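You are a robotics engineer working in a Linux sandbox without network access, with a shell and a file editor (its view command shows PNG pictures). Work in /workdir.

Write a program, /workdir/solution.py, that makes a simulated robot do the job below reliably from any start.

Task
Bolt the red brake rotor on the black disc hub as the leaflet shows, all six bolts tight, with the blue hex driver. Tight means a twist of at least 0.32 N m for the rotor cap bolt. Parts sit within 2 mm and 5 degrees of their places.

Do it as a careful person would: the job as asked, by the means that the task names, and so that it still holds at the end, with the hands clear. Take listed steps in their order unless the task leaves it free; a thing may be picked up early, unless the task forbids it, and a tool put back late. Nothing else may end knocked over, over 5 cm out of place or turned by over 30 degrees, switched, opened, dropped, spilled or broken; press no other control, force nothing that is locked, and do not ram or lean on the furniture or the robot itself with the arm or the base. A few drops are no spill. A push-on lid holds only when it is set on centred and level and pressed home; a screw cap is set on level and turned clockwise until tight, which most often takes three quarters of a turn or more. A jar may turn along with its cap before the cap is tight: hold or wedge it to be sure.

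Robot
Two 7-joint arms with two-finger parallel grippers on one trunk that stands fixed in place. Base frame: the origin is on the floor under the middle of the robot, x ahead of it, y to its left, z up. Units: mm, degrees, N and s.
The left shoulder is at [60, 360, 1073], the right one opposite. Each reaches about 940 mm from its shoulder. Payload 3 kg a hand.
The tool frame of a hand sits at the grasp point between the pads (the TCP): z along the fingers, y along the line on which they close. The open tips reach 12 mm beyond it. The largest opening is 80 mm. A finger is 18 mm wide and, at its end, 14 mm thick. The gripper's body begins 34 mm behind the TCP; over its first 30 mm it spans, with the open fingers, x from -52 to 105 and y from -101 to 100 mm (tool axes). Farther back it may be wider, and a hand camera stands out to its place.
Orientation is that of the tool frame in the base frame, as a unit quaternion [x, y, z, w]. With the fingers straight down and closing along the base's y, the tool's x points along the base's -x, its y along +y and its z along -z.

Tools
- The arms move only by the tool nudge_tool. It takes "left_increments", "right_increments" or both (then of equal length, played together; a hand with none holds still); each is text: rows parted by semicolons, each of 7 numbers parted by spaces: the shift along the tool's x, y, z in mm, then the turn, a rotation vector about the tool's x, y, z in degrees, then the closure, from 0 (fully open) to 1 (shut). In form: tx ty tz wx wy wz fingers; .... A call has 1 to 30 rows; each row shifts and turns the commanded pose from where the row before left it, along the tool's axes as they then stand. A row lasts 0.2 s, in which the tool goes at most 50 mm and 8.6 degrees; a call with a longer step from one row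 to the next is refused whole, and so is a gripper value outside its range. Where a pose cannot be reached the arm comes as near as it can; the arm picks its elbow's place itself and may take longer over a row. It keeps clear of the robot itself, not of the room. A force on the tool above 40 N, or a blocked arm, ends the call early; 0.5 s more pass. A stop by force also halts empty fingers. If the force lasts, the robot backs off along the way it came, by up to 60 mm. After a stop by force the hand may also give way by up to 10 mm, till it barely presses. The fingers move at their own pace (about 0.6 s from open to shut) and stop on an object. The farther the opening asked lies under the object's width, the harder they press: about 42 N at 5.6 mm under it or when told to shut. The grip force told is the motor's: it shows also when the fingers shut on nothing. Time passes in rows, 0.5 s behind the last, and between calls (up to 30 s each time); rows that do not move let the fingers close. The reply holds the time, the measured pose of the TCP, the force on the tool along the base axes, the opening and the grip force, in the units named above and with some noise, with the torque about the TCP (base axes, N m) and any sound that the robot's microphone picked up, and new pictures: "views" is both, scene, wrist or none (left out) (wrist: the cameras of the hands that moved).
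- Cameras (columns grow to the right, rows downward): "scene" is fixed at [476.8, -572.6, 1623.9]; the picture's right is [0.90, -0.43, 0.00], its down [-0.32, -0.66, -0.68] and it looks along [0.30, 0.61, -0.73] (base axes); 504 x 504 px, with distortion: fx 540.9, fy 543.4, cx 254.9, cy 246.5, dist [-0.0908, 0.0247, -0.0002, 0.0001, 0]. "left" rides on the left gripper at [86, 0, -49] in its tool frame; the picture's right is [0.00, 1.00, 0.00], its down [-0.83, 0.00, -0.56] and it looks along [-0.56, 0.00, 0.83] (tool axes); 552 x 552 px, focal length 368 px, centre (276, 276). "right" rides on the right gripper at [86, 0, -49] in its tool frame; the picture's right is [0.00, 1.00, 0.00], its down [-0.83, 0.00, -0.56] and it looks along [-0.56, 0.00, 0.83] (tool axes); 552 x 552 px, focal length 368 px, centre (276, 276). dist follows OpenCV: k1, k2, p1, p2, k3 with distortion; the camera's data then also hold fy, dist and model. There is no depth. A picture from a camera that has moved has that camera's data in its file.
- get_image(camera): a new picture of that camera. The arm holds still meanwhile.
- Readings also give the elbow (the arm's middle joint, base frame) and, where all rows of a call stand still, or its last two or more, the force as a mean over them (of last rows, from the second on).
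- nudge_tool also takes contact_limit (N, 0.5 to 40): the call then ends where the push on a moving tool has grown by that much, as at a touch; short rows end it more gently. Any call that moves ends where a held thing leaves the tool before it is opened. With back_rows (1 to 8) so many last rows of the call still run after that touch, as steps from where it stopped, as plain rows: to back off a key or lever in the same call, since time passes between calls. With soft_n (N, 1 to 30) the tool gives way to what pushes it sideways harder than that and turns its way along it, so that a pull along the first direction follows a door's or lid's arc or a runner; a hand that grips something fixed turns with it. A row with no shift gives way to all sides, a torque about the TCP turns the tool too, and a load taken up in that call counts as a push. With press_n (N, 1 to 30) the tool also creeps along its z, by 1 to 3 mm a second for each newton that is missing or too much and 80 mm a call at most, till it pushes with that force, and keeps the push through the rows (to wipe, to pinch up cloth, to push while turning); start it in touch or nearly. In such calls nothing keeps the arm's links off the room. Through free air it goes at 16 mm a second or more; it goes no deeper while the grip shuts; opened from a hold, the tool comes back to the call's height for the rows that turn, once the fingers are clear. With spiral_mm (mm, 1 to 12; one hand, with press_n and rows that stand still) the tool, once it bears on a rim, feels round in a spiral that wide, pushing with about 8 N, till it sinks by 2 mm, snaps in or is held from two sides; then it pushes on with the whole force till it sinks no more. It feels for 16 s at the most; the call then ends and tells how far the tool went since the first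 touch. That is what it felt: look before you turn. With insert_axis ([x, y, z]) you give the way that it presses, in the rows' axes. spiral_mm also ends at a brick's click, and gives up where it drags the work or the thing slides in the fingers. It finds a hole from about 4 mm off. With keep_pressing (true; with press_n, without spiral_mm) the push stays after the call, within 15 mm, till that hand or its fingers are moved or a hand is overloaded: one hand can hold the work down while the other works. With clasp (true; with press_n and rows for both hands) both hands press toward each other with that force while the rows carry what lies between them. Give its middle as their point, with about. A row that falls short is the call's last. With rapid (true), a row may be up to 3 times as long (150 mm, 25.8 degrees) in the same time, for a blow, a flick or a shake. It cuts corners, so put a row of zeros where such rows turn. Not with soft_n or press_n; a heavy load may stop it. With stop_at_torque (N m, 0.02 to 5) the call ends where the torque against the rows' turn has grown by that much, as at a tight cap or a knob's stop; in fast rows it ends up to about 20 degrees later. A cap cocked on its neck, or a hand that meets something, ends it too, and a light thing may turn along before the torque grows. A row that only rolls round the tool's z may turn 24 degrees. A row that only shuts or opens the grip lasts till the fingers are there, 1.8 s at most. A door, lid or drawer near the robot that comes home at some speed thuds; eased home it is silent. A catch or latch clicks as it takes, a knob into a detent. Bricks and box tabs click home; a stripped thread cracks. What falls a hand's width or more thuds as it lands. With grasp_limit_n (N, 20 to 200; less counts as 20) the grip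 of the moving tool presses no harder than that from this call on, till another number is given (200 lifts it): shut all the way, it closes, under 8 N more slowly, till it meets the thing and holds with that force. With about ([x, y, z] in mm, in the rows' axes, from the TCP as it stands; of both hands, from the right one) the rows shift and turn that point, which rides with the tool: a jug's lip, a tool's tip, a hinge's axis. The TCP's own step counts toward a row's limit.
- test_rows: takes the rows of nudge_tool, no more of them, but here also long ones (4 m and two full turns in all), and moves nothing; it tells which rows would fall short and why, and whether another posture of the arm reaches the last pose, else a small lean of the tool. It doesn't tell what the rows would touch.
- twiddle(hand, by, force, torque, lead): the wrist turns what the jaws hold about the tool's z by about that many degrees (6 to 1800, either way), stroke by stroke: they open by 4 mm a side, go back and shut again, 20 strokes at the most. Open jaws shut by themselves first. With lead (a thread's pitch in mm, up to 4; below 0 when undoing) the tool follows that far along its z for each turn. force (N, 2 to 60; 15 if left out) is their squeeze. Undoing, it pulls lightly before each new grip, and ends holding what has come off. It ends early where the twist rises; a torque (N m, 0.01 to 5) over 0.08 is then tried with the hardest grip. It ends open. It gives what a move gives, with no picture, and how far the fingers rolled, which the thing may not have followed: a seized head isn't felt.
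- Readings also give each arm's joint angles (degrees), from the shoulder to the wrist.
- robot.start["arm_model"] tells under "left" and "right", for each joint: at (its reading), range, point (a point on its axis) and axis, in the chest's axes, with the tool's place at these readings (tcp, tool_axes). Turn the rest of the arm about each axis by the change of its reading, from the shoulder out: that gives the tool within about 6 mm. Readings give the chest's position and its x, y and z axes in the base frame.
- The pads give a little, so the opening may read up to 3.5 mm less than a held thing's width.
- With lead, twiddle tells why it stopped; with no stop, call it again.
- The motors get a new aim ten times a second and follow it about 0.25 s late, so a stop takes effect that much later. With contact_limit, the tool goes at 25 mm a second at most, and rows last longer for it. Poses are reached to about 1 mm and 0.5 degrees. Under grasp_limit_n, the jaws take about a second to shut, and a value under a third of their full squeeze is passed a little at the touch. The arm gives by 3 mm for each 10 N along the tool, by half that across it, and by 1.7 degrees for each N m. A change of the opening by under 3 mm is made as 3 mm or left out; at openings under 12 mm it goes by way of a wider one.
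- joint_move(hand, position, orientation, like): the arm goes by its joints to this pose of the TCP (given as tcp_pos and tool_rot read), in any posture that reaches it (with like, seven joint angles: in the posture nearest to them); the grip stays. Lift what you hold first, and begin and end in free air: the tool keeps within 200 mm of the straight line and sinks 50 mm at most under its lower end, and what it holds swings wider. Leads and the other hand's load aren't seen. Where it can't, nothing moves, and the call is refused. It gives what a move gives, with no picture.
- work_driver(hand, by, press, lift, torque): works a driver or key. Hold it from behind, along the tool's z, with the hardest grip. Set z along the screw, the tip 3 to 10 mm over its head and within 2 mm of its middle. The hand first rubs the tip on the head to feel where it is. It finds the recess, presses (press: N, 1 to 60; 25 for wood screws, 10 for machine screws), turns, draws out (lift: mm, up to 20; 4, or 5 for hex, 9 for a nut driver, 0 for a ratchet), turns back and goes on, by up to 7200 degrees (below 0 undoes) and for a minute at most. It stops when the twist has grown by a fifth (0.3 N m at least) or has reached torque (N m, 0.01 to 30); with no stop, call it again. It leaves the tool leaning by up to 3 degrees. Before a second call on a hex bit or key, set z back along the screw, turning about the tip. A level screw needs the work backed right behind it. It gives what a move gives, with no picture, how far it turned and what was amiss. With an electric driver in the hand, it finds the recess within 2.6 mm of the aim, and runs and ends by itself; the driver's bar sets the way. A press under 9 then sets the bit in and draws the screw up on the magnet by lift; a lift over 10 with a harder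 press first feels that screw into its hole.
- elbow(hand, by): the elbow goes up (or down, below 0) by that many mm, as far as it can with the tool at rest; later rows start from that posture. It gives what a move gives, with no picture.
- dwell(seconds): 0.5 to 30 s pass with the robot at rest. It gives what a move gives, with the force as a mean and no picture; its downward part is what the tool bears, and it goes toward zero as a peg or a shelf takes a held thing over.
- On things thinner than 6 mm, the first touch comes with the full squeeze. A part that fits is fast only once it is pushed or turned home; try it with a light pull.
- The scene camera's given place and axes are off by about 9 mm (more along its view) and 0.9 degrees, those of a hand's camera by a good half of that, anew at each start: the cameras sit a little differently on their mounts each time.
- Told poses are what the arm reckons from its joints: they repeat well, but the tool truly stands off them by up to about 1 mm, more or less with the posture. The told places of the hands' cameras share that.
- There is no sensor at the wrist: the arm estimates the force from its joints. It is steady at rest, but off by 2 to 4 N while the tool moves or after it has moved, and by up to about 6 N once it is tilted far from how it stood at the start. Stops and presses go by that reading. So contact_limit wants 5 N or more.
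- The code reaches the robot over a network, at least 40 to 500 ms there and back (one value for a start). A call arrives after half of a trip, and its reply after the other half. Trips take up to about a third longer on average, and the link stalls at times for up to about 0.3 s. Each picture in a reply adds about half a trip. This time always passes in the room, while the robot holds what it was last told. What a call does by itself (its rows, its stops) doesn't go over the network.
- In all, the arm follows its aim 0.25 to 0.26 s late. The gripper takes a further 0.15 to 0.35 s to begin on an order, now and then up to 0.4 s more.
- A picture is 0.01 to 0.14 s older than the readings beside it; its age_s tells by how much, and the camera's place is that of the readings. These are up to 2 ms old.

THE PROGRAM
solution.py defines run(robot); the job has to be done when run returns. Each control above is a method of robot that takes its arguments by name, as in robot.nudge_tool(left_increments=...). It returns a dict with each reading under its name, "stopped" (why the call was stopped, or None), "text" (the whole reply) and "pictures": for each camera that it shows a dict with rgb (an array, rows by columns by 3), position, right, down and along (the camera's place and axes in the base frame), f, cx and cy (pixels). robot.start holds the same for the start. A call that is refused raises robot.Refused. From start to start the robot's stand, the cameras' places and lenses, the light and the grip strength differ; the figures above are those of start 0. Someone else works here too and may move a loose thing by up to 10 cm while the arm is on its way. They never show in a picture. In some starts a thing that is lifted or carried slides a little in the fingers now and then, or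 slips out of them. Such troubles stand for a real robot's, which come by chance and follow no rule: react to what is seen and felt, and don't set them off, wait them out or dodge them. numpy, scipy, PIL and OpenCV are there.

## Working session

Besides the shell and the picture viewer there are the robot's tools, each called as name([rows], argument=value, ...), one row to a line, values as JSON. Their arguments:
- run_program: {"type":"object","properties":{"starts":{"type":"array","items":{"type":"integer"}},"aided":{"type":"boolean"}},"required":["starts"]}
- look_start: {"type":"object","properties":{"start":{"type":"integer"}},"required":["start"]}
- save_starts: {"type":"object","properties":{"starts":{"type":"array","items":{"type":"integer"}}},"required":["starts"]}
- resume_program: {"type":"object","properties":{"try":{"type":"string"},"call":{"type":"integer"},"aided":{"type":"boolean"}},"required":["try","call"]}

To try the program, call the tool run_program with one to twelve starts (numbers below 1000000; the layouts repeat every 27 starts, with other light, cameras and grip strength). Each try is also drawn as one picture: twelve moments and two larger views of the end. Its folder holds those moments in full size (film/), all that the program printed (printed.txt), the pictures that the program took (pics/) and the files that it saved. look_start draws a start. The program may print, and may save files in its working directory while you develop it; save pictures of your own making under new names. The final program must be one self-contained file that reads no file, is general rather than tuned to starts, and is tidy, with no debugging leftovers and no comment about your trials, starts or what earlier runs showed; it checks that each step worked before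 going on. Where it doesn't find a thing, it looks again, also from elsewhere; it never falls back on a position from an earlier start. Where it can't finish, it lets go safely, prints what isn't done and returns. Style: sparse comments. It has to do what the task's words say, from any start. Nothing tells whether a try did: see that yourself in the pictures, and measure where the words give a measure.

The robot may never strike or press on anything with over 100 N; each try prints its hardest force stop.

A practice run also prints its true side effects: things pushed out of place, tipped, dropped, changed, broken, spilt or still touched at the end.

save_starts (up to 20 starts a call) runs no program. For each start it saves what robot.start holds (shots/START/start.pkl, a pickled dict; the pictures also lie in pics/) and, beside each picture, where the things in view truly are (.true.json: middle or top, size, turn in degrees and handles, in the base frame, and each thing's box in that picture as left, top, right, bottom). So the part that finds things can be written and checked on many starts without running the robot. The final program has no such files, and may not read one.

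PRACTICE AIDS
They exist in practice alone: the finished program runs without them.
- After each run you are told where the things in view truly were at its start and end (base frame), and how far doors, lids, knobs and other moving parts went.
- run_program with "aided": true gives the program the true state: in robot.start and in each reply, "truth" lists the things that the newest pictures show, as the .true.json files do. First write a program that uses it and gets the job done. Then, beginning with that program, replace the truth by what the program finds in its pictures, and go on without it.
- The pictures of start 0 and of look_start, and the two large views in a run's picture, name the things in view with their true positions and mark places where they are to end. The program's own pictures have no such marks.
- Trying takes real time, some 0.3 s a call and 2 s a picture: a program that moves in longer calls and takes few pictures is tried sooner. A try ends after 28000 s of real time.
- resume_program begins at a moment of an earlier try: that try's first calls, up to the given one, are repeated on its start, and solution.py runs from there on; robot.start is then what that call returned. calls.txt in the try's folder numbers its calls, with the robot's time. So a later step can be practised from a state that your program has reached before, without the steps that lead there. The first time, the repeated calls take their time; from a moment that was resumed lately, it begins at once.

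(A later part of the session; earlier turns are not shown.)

```bash
cd /workdir; ls; ls dev runs | head -100; cat dev/base.py dev/log.py dev/show.py
```

```text
dev
pics
runs
shots
solution.py
start0
v
dev:
base.py
cal1.npy
e1.py
e2.py
e3.py
e4.py
e5.py
e6.py
e7.py
e8.py
e9.py
log.py
m1.py
m2.py
m3.py
m4.py
mont.py
rect.npy
show.py

runs:
003_start1
004_start1
005_start1
006_start1
007_start1
008_start1
009_start1
010_start1
011_start1
012_start1
013_start1
014_start1
015_start0
015_start10
015_start13
015_start2
015_start3
015_start4
015_start5
015_start7
import numpy as np, cv2, pickle
from scipy.spatial.transform import Rotation as Rot
np.set_printoptions(suppress=True, precision=2, linewidth=200)
DOWN = np.diag([-1.0, 1.0, -1.0])
CAM = np.array([86.0, 0.0, -49.0])
CAM_ALONG = np.array([-0.5614, 0.0, 0.8275])

def rot(axis, deg):
    return Rot.from_euler(axis, deg, degrees=True).as_matrix()

class Arm:
    def __init__(self, robot, side):
        self.robot, self.side = robot, side
        self.take(robot.start); self.sync()
        self.grip = 0.0 if self.width > 78 else (1.0 if self.last[side+'_grasp_force']>5 else 1-self.width/80)
    def sync(self):
        self.cp, self.cR = self.p.copy(), self.R.copy()
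    def take(self, r):
        s = self.side
        self.last = r
        self.p = np.array(r[s + '_tcp_pos'], float)
        self.R = Rot.from_quat(r[s + '_tool_rot']).as_matrix()
        self.force = np.array(r[s + '_ft_force'], float)
        self.width = r[s + '_gripper_width']
        return r
    def rows(self, p, R, mm=40.0, deg=8.0):
        dp = np.asarray(p, float) - self.cp
        w = Rot.from_matrix(self.cR.T @ R).as_rotvec()
        n = max(1, int(np.ceil(max(np.linalg.norm(dp) / mm, np.degrees(np.linalg.norm(w)) / deg))))
        out = []
        for i in range(n):
            Ri = self.cR @ Rot.from_rotvec(w * i / n).as_matrix()
            out.append([*(Ri.T @ dp / n), *np.degrees(w / n), self.grip])
        return out
    def send(self, rows, **kw):
        text = '; '.join(' '.join('%.4f' % v for v in r) for r in rows)
        r = self.take(self.robot.nudge_tool(**{self.side + '_increments': text}, **kw))
        for row in rows:
            self.cp = self.cp + self.cR @ row[:3]
            self.cR = self.cR @ Rot.from_rotvec(row[3:6], degrees=True).as_matrix()
        if r['stopped'] or 'press_n' in kw or 'soft_n' in kw or 'out of reach' in r['text']: self.sync()
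        return r
    def go(self, p, R=None, mm=40.0, deg=8.0, hold=0, **kw):
        rows = self.rows(p, self.cR if R is None else R, mm, deg)+[[0]*6+[self.grip]]*hold
        while rows:
            r = self.send(rows[:30], **kw)
            rows = rows[30:]
            if r['stopped']: break
        return r
    def still(self, n=3, **kw):
        return self.send([[0] * 6 + [self.grip]] * n, **kw)
    def fingers(self, width, n=1, **kw):
        self.grip = 1 - width / 80.0
        return self.still(n, **kw)
    def look(self):
        self.shot = self.robot.get_image(camera=self.side)
        return self.shot['pictures'][self.side]
    def st(self):
        r=self.last; s=self.side
        return 't%.1f p%s e%s rv%s f%s tq%s w%.1f g%.1f %s' % (r['time'], self.p, self.p-self.cp, np.round(Rot.from_matrix(self.R@DOWN.T).as_rotvec(degrees=True),2), self.force, r[s+'_torque'], self.width, r[s+'_grasp_force'], (r['stopped'] or '')[:90])
LOG=[]; SEEN={}
def snap(A, tag):
    pic = A.look(); LOG.append((tag, A.side, pic, {k:v for k,v in A.last.items() if k!='pictures'}))
    print(tag, A.st())
    pickle.dump(LOG,open('log.pkl','wb'))
    for t in A.shot.get('truth',[]):
        if t['name'] in ('red brake rotor','black disc hub','blue hex driver','rotor cap bolt') and SEEN.get(t['name'],[]).count(str(t['centre'])+str((t['yaw'],t['tilt'])))==0 and not (t['name']=='rotor cap bolt' and t['centre'][2]==825): SEEN.setdefault(t['name'],[]).append(str(t['centre'])+str((t['yaw'],t['tilt']))); print('    ',t['name'],t['centre'],t['yaw'],t['tilt'],t['foot_top_z'])
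def view(A, target, dist, R, tag):
    A.go(np.asarray(target) - R @ (CAM + CAM_ALONG * dist), R)
    snap(A, tag)
def yaw(a): return rot('z',a)@DOWN
def fine(A,p,R,n=2):
    A.go(p,R,hold=2)
def extra(A):
    print('      |', ' | '.join(l for l in A.last['text'].split('\n') if not l.startswith(('time','left_','right_','chest'))))
def pol(r,a,z=0): return np.array([r*np.cos(np.radians(a)),r*np.sin(np.radians(a)),z])
import sys,pickle,cv2,numpy as np,glob
d=sorted(glob.glob('/workdir/runs/%s*'%sys.argv[1]))[-1]
L=pickle.load(open(d+'/log.pkl','rb'))
cols=int(sys.argv[2]); x0,y0,x1,y1=map(int,sys.argv[3].split(',')); sc=float(sys.argv[4])
idx=[int(a) for a in sys.argv[5:]] or range(len(L))
ims=[]
for i in idx:
    im=cv2.rotate(L[i][2]['rgb'][:,:,::-1],cv2.ROTATE_180)[y0:y1,x0:x1]
    im=cv2.resize((255*(im/255.)**.75).astype(np.uint8),None,fx=sc,fy=sc,interpolation=cv2.INTER_CUBIC)
    cv2.putText(im,'%d %s'%(i,L[i][0]),(4,16),0,.55,(0,255,255),1); ims.append(im)
while len(ims)%cols: ims.append(np.zeros_like(ims[0]))
cv2.imwrite('/workdir/v/a.png',np.vstack([np.hstack(ims[i:i+cols]) for i in range(0,len(ims),cols)]))
```

```bash
cd /workdir; cat dev/e9.py; cat dev/m1.py; cat shots/0/pics/*scene*.true.json | head -150
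```

```text
def run(robot):
    L, R = Arm(robot, 'left'), Arm(robot, 'right')
    T={t['name']:np.array(t['centre']) for t in robot.start['truth']}
    ro=T['red brake rotor']; J=ro+[-20,-170,0]; J[2]=0
    hub=J+[45,0,930]; rack=J+[-50,-170,830]; drv=J+[60,-190,925]
    R.go([540,-260,1080], DOWN); snap(R,'survey')
    L.go([540,200,1080], DOWN); snap(L,'survey')
    for a,t,d in [(-15,0,220),(-85,5,230),(45,-10,270),(-15,-25,220)]:
        view(L, ro, d, rot('z',a)@rot('y',t)@DOWN, 'rotor')
    L.go(L.cp+[0,0,90])
    view(L, hub, 200, rot('z',-25)@rot('y',-5)@DOWN, 'hub')
    view(L, hub, 150, rot('z',-25)@rot('y',-15)@DOWN, 'hub')
    L.go([540,280,1080], DOWN)
    for a,t,d in [(0,10,200),(0,-20,220),(80,0,210),(-60,0,210)]:
        view(R, rack, d, rot('z',a)@rot('y',t)@DOWN, 'rack')
    R.go(R.cp+[0,0,80])
    view(R, drv, 200, rot('z',10)@rot('y',-10)@DOWN, 'drv')
    R.go(drv+[-10,0,60],yaw(90)); snap(R,'drv')
    view(R, hub, 200, rot('z',25)@rot('y',-10)@DOWN, 'hub')
    R.grip=1-16/80
    R.go(rack+[0,-70,130],yaw(90))
    R.go(rack+[0,-70,25],yaw(90),hold=2); snap(R,'bolt')
    R.go(rack+[0,-70,10.5],mm=3,hold=2); R.fingers(0,3); snap(R,'grip')
    R.go(rack+[0,-70,40],mm=5); snap(R,'held')
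    R.go(rack+[0,-70,150],yaw(40)); snap(R,'held')
    R.go(rack+[0,-70,25],yaw(90),hold=2); snap(R,'held')
    R.go(rack+[0,-70,10.5],mm=1,contact_limit=5); R.fingers(16,3); R.go(rack+[0,-70,60]); snap(R,'back')
import pickle,cv2,numpy as np
from scipy.spatial.transform import Rotation as Rot
from scipy.optimize import least_squares
from scipy.ndimage import map_coordinates
L=pickle.load(open('/workdir/runs/005_start1/log.pkl','rb'))
def cam(pic,d):
    R=np.array([pic['right'],pic['down'],pic['along']]).T
    u,_,vt=np.linalg.svd(R); R=u@vt
    return R@Rot.from_rotvec(np.radians(d[3:6])).as_matrix(), pic['position']+R@d[:3]
def proj(pic,d,P):
    R,p=cam(pic,d); q=(P-p)@R
    return q[...,:2]/q[...,2:]*pic['f']+[pic['cx']-.5,pic['cy']-.5]
def holes(x):
    a=np.radians(x[3]+np.arange(36)*10); r=np.where(np.arange(36)%2==0,x[4],x[5])
    return np.c_[x[0]+r*np.cos(a),x[1]+r*np.sin(a),np.full(36,x[2])]
if __name__=='__main__':
    obs=[]
    for i in range(6):
        pic=L[i][2]; g=pic['rgb'].astype(np.float32).mean(2)
        lg=np.log(g+10)
        dog=cv2.GaussianBlur(lg,(0,0),5)-cv2.GaussianBlur(lg,(0,0),2)
        uv=proj(pic,np.zeros(6),holes([660,190,839,-70,74.5,68.7]))
        ui=uv.round().astype(int)
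        best=max(((dog[np.clip(ui[:,1]+b,0,551),np.clip(ui[:,0]+a,0,551)].sum(),a,b) for a in range(-20,21) for b in range(-20,21)))
        print(best)
        o=[]
        for k,p in enumerate(ui+best[1:]):
            w=dog[p[1]-4:p[1]+5,p[0]-4:p[0]+5]; y,x=np.unravel_index(w.argmax(),w.shape); y+=p[1]-4;x+=p[0]-4
            dx=.5*(dog[y,x-1]-dog[y,x+1])/(dog[y,x-1]-2*dog[y,x]+dog[y,x+1]);dy=.5*(dog[y-1,x]-dog[y+1,x])/(dog[y-1,x]-2*dog[y,x]+dog[y+1,x])
            o.append([x+dx,y+dy])
        obs.append(np.array(o))
    def res(x): return np.concatenate([(proj(L[i][2],x[:6],holes(x[6:]))-obs[i]).ravel() for i in range(6)])
    s=least_squares(res,np.r_[np.zeros(6),660,190,839,-70,74.5,68.7],loss='soft_l1',f_scale=.3)
    print(s.x.round(3)); r=res(s.x).reshape(6,36,2); print(np.median(r,1).round(2), r.std(1).round(2))
    np.save('dev/cal1.npy',s.x)
    x=s.x; pic=L[1][2]
    g=np.arange(-85,85,.125); X,Y=np.meshgrid(g,-g); c,sn=np.cos(np.radians(x[9])),np.sin(np.radians(x[9]))
    acc=0
    for k in range(6):
        c,sn=np.cos(np.radians(x[9]+60*k)),np.sin(np.radians(x[9]+60*k))
        P=np.dstack([x[6]+c*X-sn*Y,x[7]+sn*X+c*Y,np.full(X.shape,x[8])])
        uv=proj(pic,x[:6],P).astype(np.float32)
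        acc=acc+cv2.remap(pic['rgb'].astype(np.float32),uv[...,0],uv[...,1],cv2.INTER_CUBIC)/6
    np.save('dev/rect.npy',acc); cv2.imwrite('v/a.png',acc[:,:,::-1]*1.4)
{"time_s": 0.0, "things": [{"name": "red brake rotor", "centre": [760.0, 240.0, 838.0], "size": [160.0, 160.0, 2.0], "yaw": -70.0, "tilt": 0, "foot_top_z": [837.0, 839.0], "box": [182, 180, 243, 231]}, {"name": "rotor cap bolt", "centre": [690.0, -30.0, 825.0], "size": [8.0, 8.0, 13.0], "yaw": -90.0, "tilt": 0, "foot_top_z": [819.0, 832.0]}, {"name": "rotor cap bolt", "centre": [690.0, -58.0, 825.0], "size": [8.0, 8.0, 13.0], "yaw": -90.0, "tilt": 0, "foot_top_z": [819.0, 832.0]}, {"name": "rotor cap bolt", "centre": [690.0, -86.0, 825.0], "size": [8.0, 8.0, 13.0], "yaw": -90.0, "tilt": 0, "foot_top_z": [819.0, 832.0], "box": [238, 331, 243, 337]}, {"name": "rotor cap bolt", "centre": [690.0, -114.0, 825.0], "size": [8.0, 8.0, 13.0], "yaw": -90.0, "tilt": 0, "foot_top_z": [819.0, 832.0], "box": [246, 343, 250, 349]}, {"name": "rotor cap bolt", "centre": [690.0, -142.0, 825.0], "size": [8.0, 8.0, 13.0], "yaw": -90.0, "tilt": 0, "foot_top_z": [819.0, 832.0], "box": [252, 356, 257, 362]}, {"name": "rotor cap bolt", "centre": [690.0, -170.0, 825.0], "size": [8.0, 8.0, 13.0], "yaw": -90.0, "tilt": 0, "foot_top_z": [819.0, 832.0], "box": [260, 369, 265, 375]}, {"name": "blue hex driver", "centre": [800.0, -120.0, 871.0], "size": [78.0, 17.0, 124.0], "yaw": -90.0, "tilt": 0, "foot_top_z": [809.0, 933.0], "box": [294, 272, 325, 320]}]}
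```

```bash
cd /workdir; python3 dev/show.py 015_start0 4 0,0,552,552 0.9 0 1 2 3 4 5 6 7 8 9 10 11; cp v/a.png v/b.png;  python3 dev/show.py 015_start0 3 0,0,552,552 1 12 13 14 15 16 17
```

```text
(no output)
```

View /workdir/v/b.png

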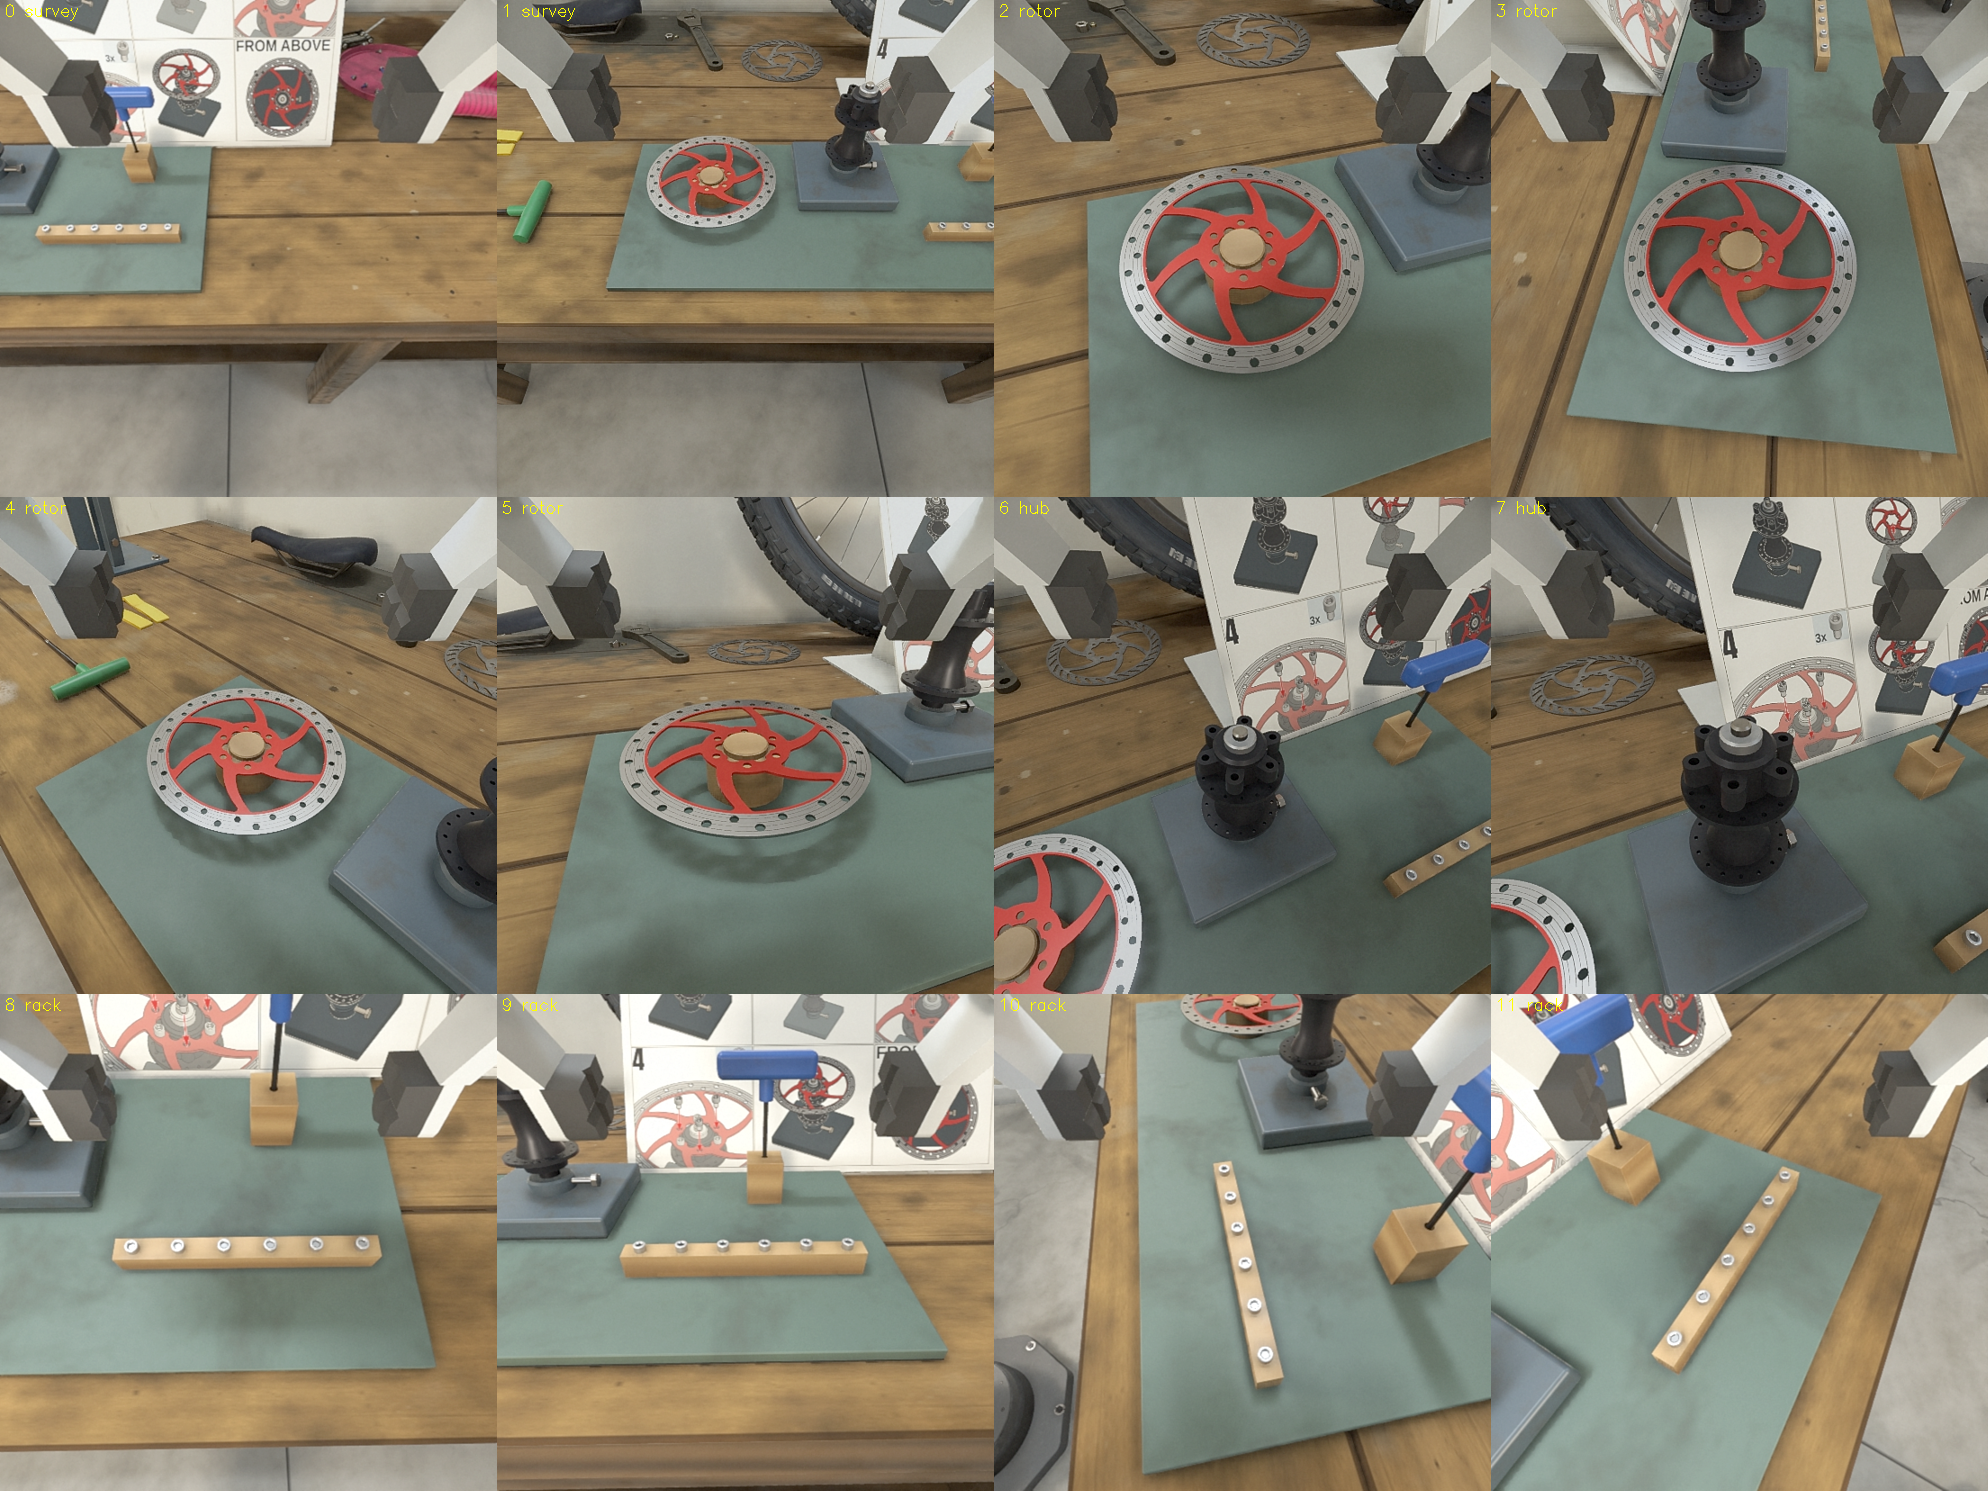

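View /workdir/v/a.png

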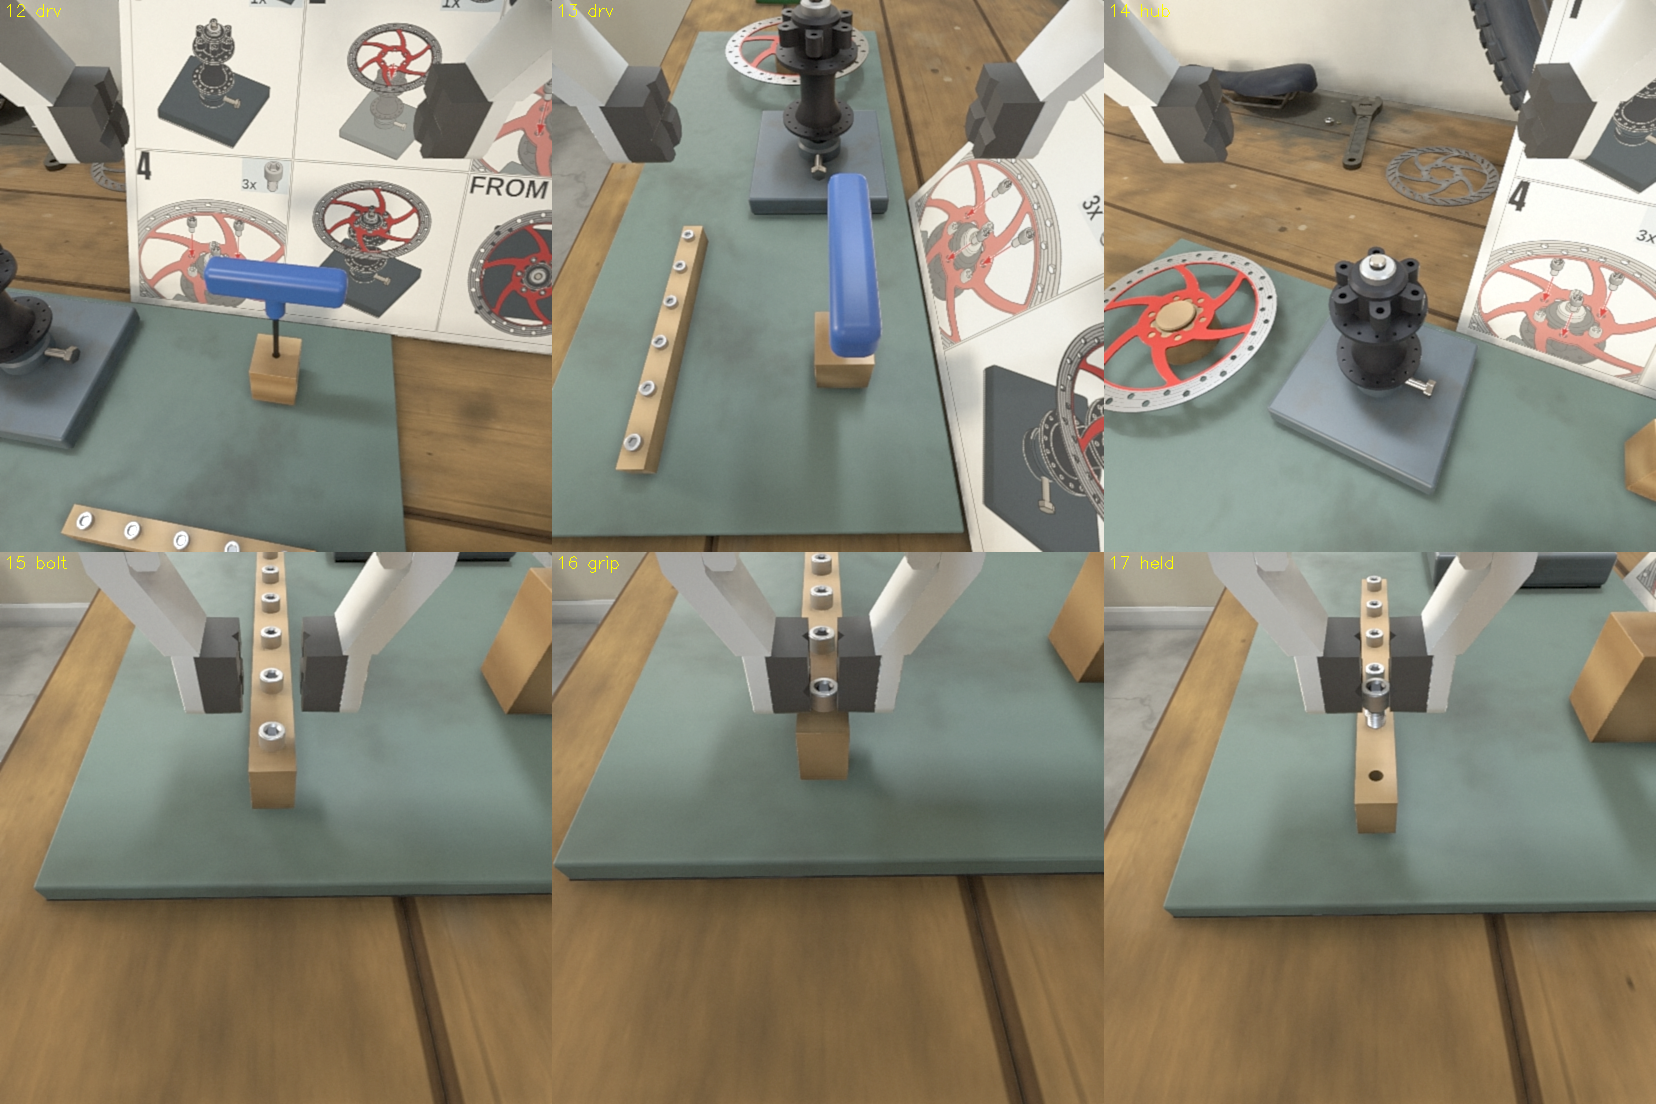

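View /workdir/start0/pics/000_scene.png

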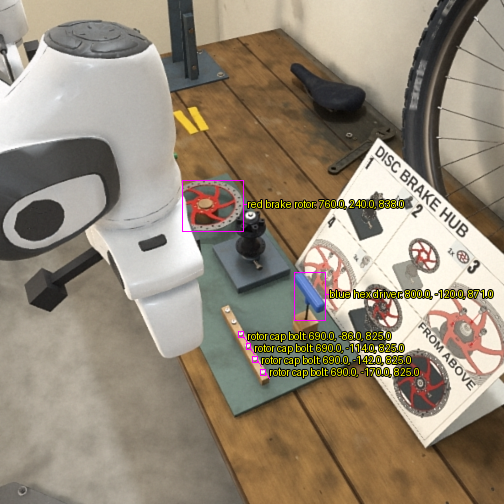

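```bash
cd /workdir; cat > dev/multi.py <<'EOF'
import sys,pickle,cv2,numpy as np,glob
# multi.py RUNPREFIX cols x0,y0,x1,y1 scale gamma idx...
ds=sorted(glob.glob('/workdir/runs/%s*'%sys.argv[1]))
cols=int(sys.argv[2]); x0,y0,x1,y1=map(int,sys.argv[3].split(',')); sc=float(sys.argv[4]); ga=float(sys.argv[5])
ims=[]
for d in ds:
    L=pickle.load(open(d+'/log.pkl','rb'))
    for i in map(int,sys.argv[6:]):
        im=cv2.rotate(L[i][2]['rgb'][:,:,::-1],cv2.ROTATE_180)[y0:y1,x0:x1]
        im=cv2.resize((255*(im/255.)**ga).astype(np.uint8),None,fx=sc,fy=sc,interpolation=cv2.INTER_CUBIC)
        cv2.putText(im,'%s %d %s'%(d.split('start')[-1],i,L[i][0]),(4,16),0,.55,(0,255,255),1); ims.append(im)
while len(ims)%cols: ims.append(np.zeros_like(ims[0]))
cv2.imwrite('/workdir/v/a.png',np.vstack([np.hstack(ims[i:i+cols]) for i in range(0,len(ims),cols)]))
EOF
python3 dev/multi.py 015 4 196,216,356,376 2.8 0.55 7 14; python3 - <<'EOF'
import pickle,glob
for d in sorted(glob.glob('/workdir/runs/015*')):
    L=pickle.load(open(d+'/log.pkl','rb'))
    print(d[-8:],[(k,v) for k,v in L[0][2].items() if k in('f','cx','cy','dist','fy','model')],L[1][2]['f'],L[0][2]['rgb'].shape, list(L[0][2].keys()))
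EOF
```

```text
5_start0 [('f', 367.5), ('cx', 276.0), ('cy', 276.0)] 367.5 (552, 552, 3) ['position', 'right', 'down', 'along', 'f', 'cx', 'cy', 'age_s', 'rgb']
_start10 [('f', 367.5), ('cx', 276.0), ('cy', 276.0)] 367.5 (552, 552, 3) ['position', 'right', 'down', 'along', 'f', 'cx', 'cy', 'age_s', 'rgb']
_start13 [('f', 367.5), ('cx', 276.0), ('cy', 276.0)] 367.5 (552, 552, 3) ['position', 'right', 'down', 'along', 'f', 'cx', 'cy', 'age_s', 'rgb']
5_start2 [('f', 367.5), ('cx', 276.0), ('cy', 276.0)] 367.5 (552, 552, 3) ['position', 'right', 'down', 'along', 'f', 'cx', 'cy', 'age_s', 'rgb']
5_start3 [('f', 367.5), ('cx', 276.0), ('cy', 276.0)] 367.5 (552, 552, 3) ['position', 'right', 'down', 'along', 'f', 'cx', 'cy', 'age_s', 'rgb']
5_start4 [('f', 367.5), ('cx', 276.0), ('cy', 276.0)] 367.5 (552, 552, 3) ['position', 'right', 'down', 'along', 'f', 'cx', 'cy', 'age_s', 'rgb']
5_start5 [('f', 367.5), ('cx', 276.0), ('cy', 276.0)] 367.5 (552, 552, 3) ['position', 'right', 'down', 'along', 'f', 'cx', 'cy', 'age_s', 'rgb']
5_start7 [('f', 367.5), ('cx', 276.0), ('cy', 276.0)] 367.5 (552, 552, 3) ['position', 'right', 'down', 'along', 'f', 'cx', 'cy', 'age_s', 'rgb']
```

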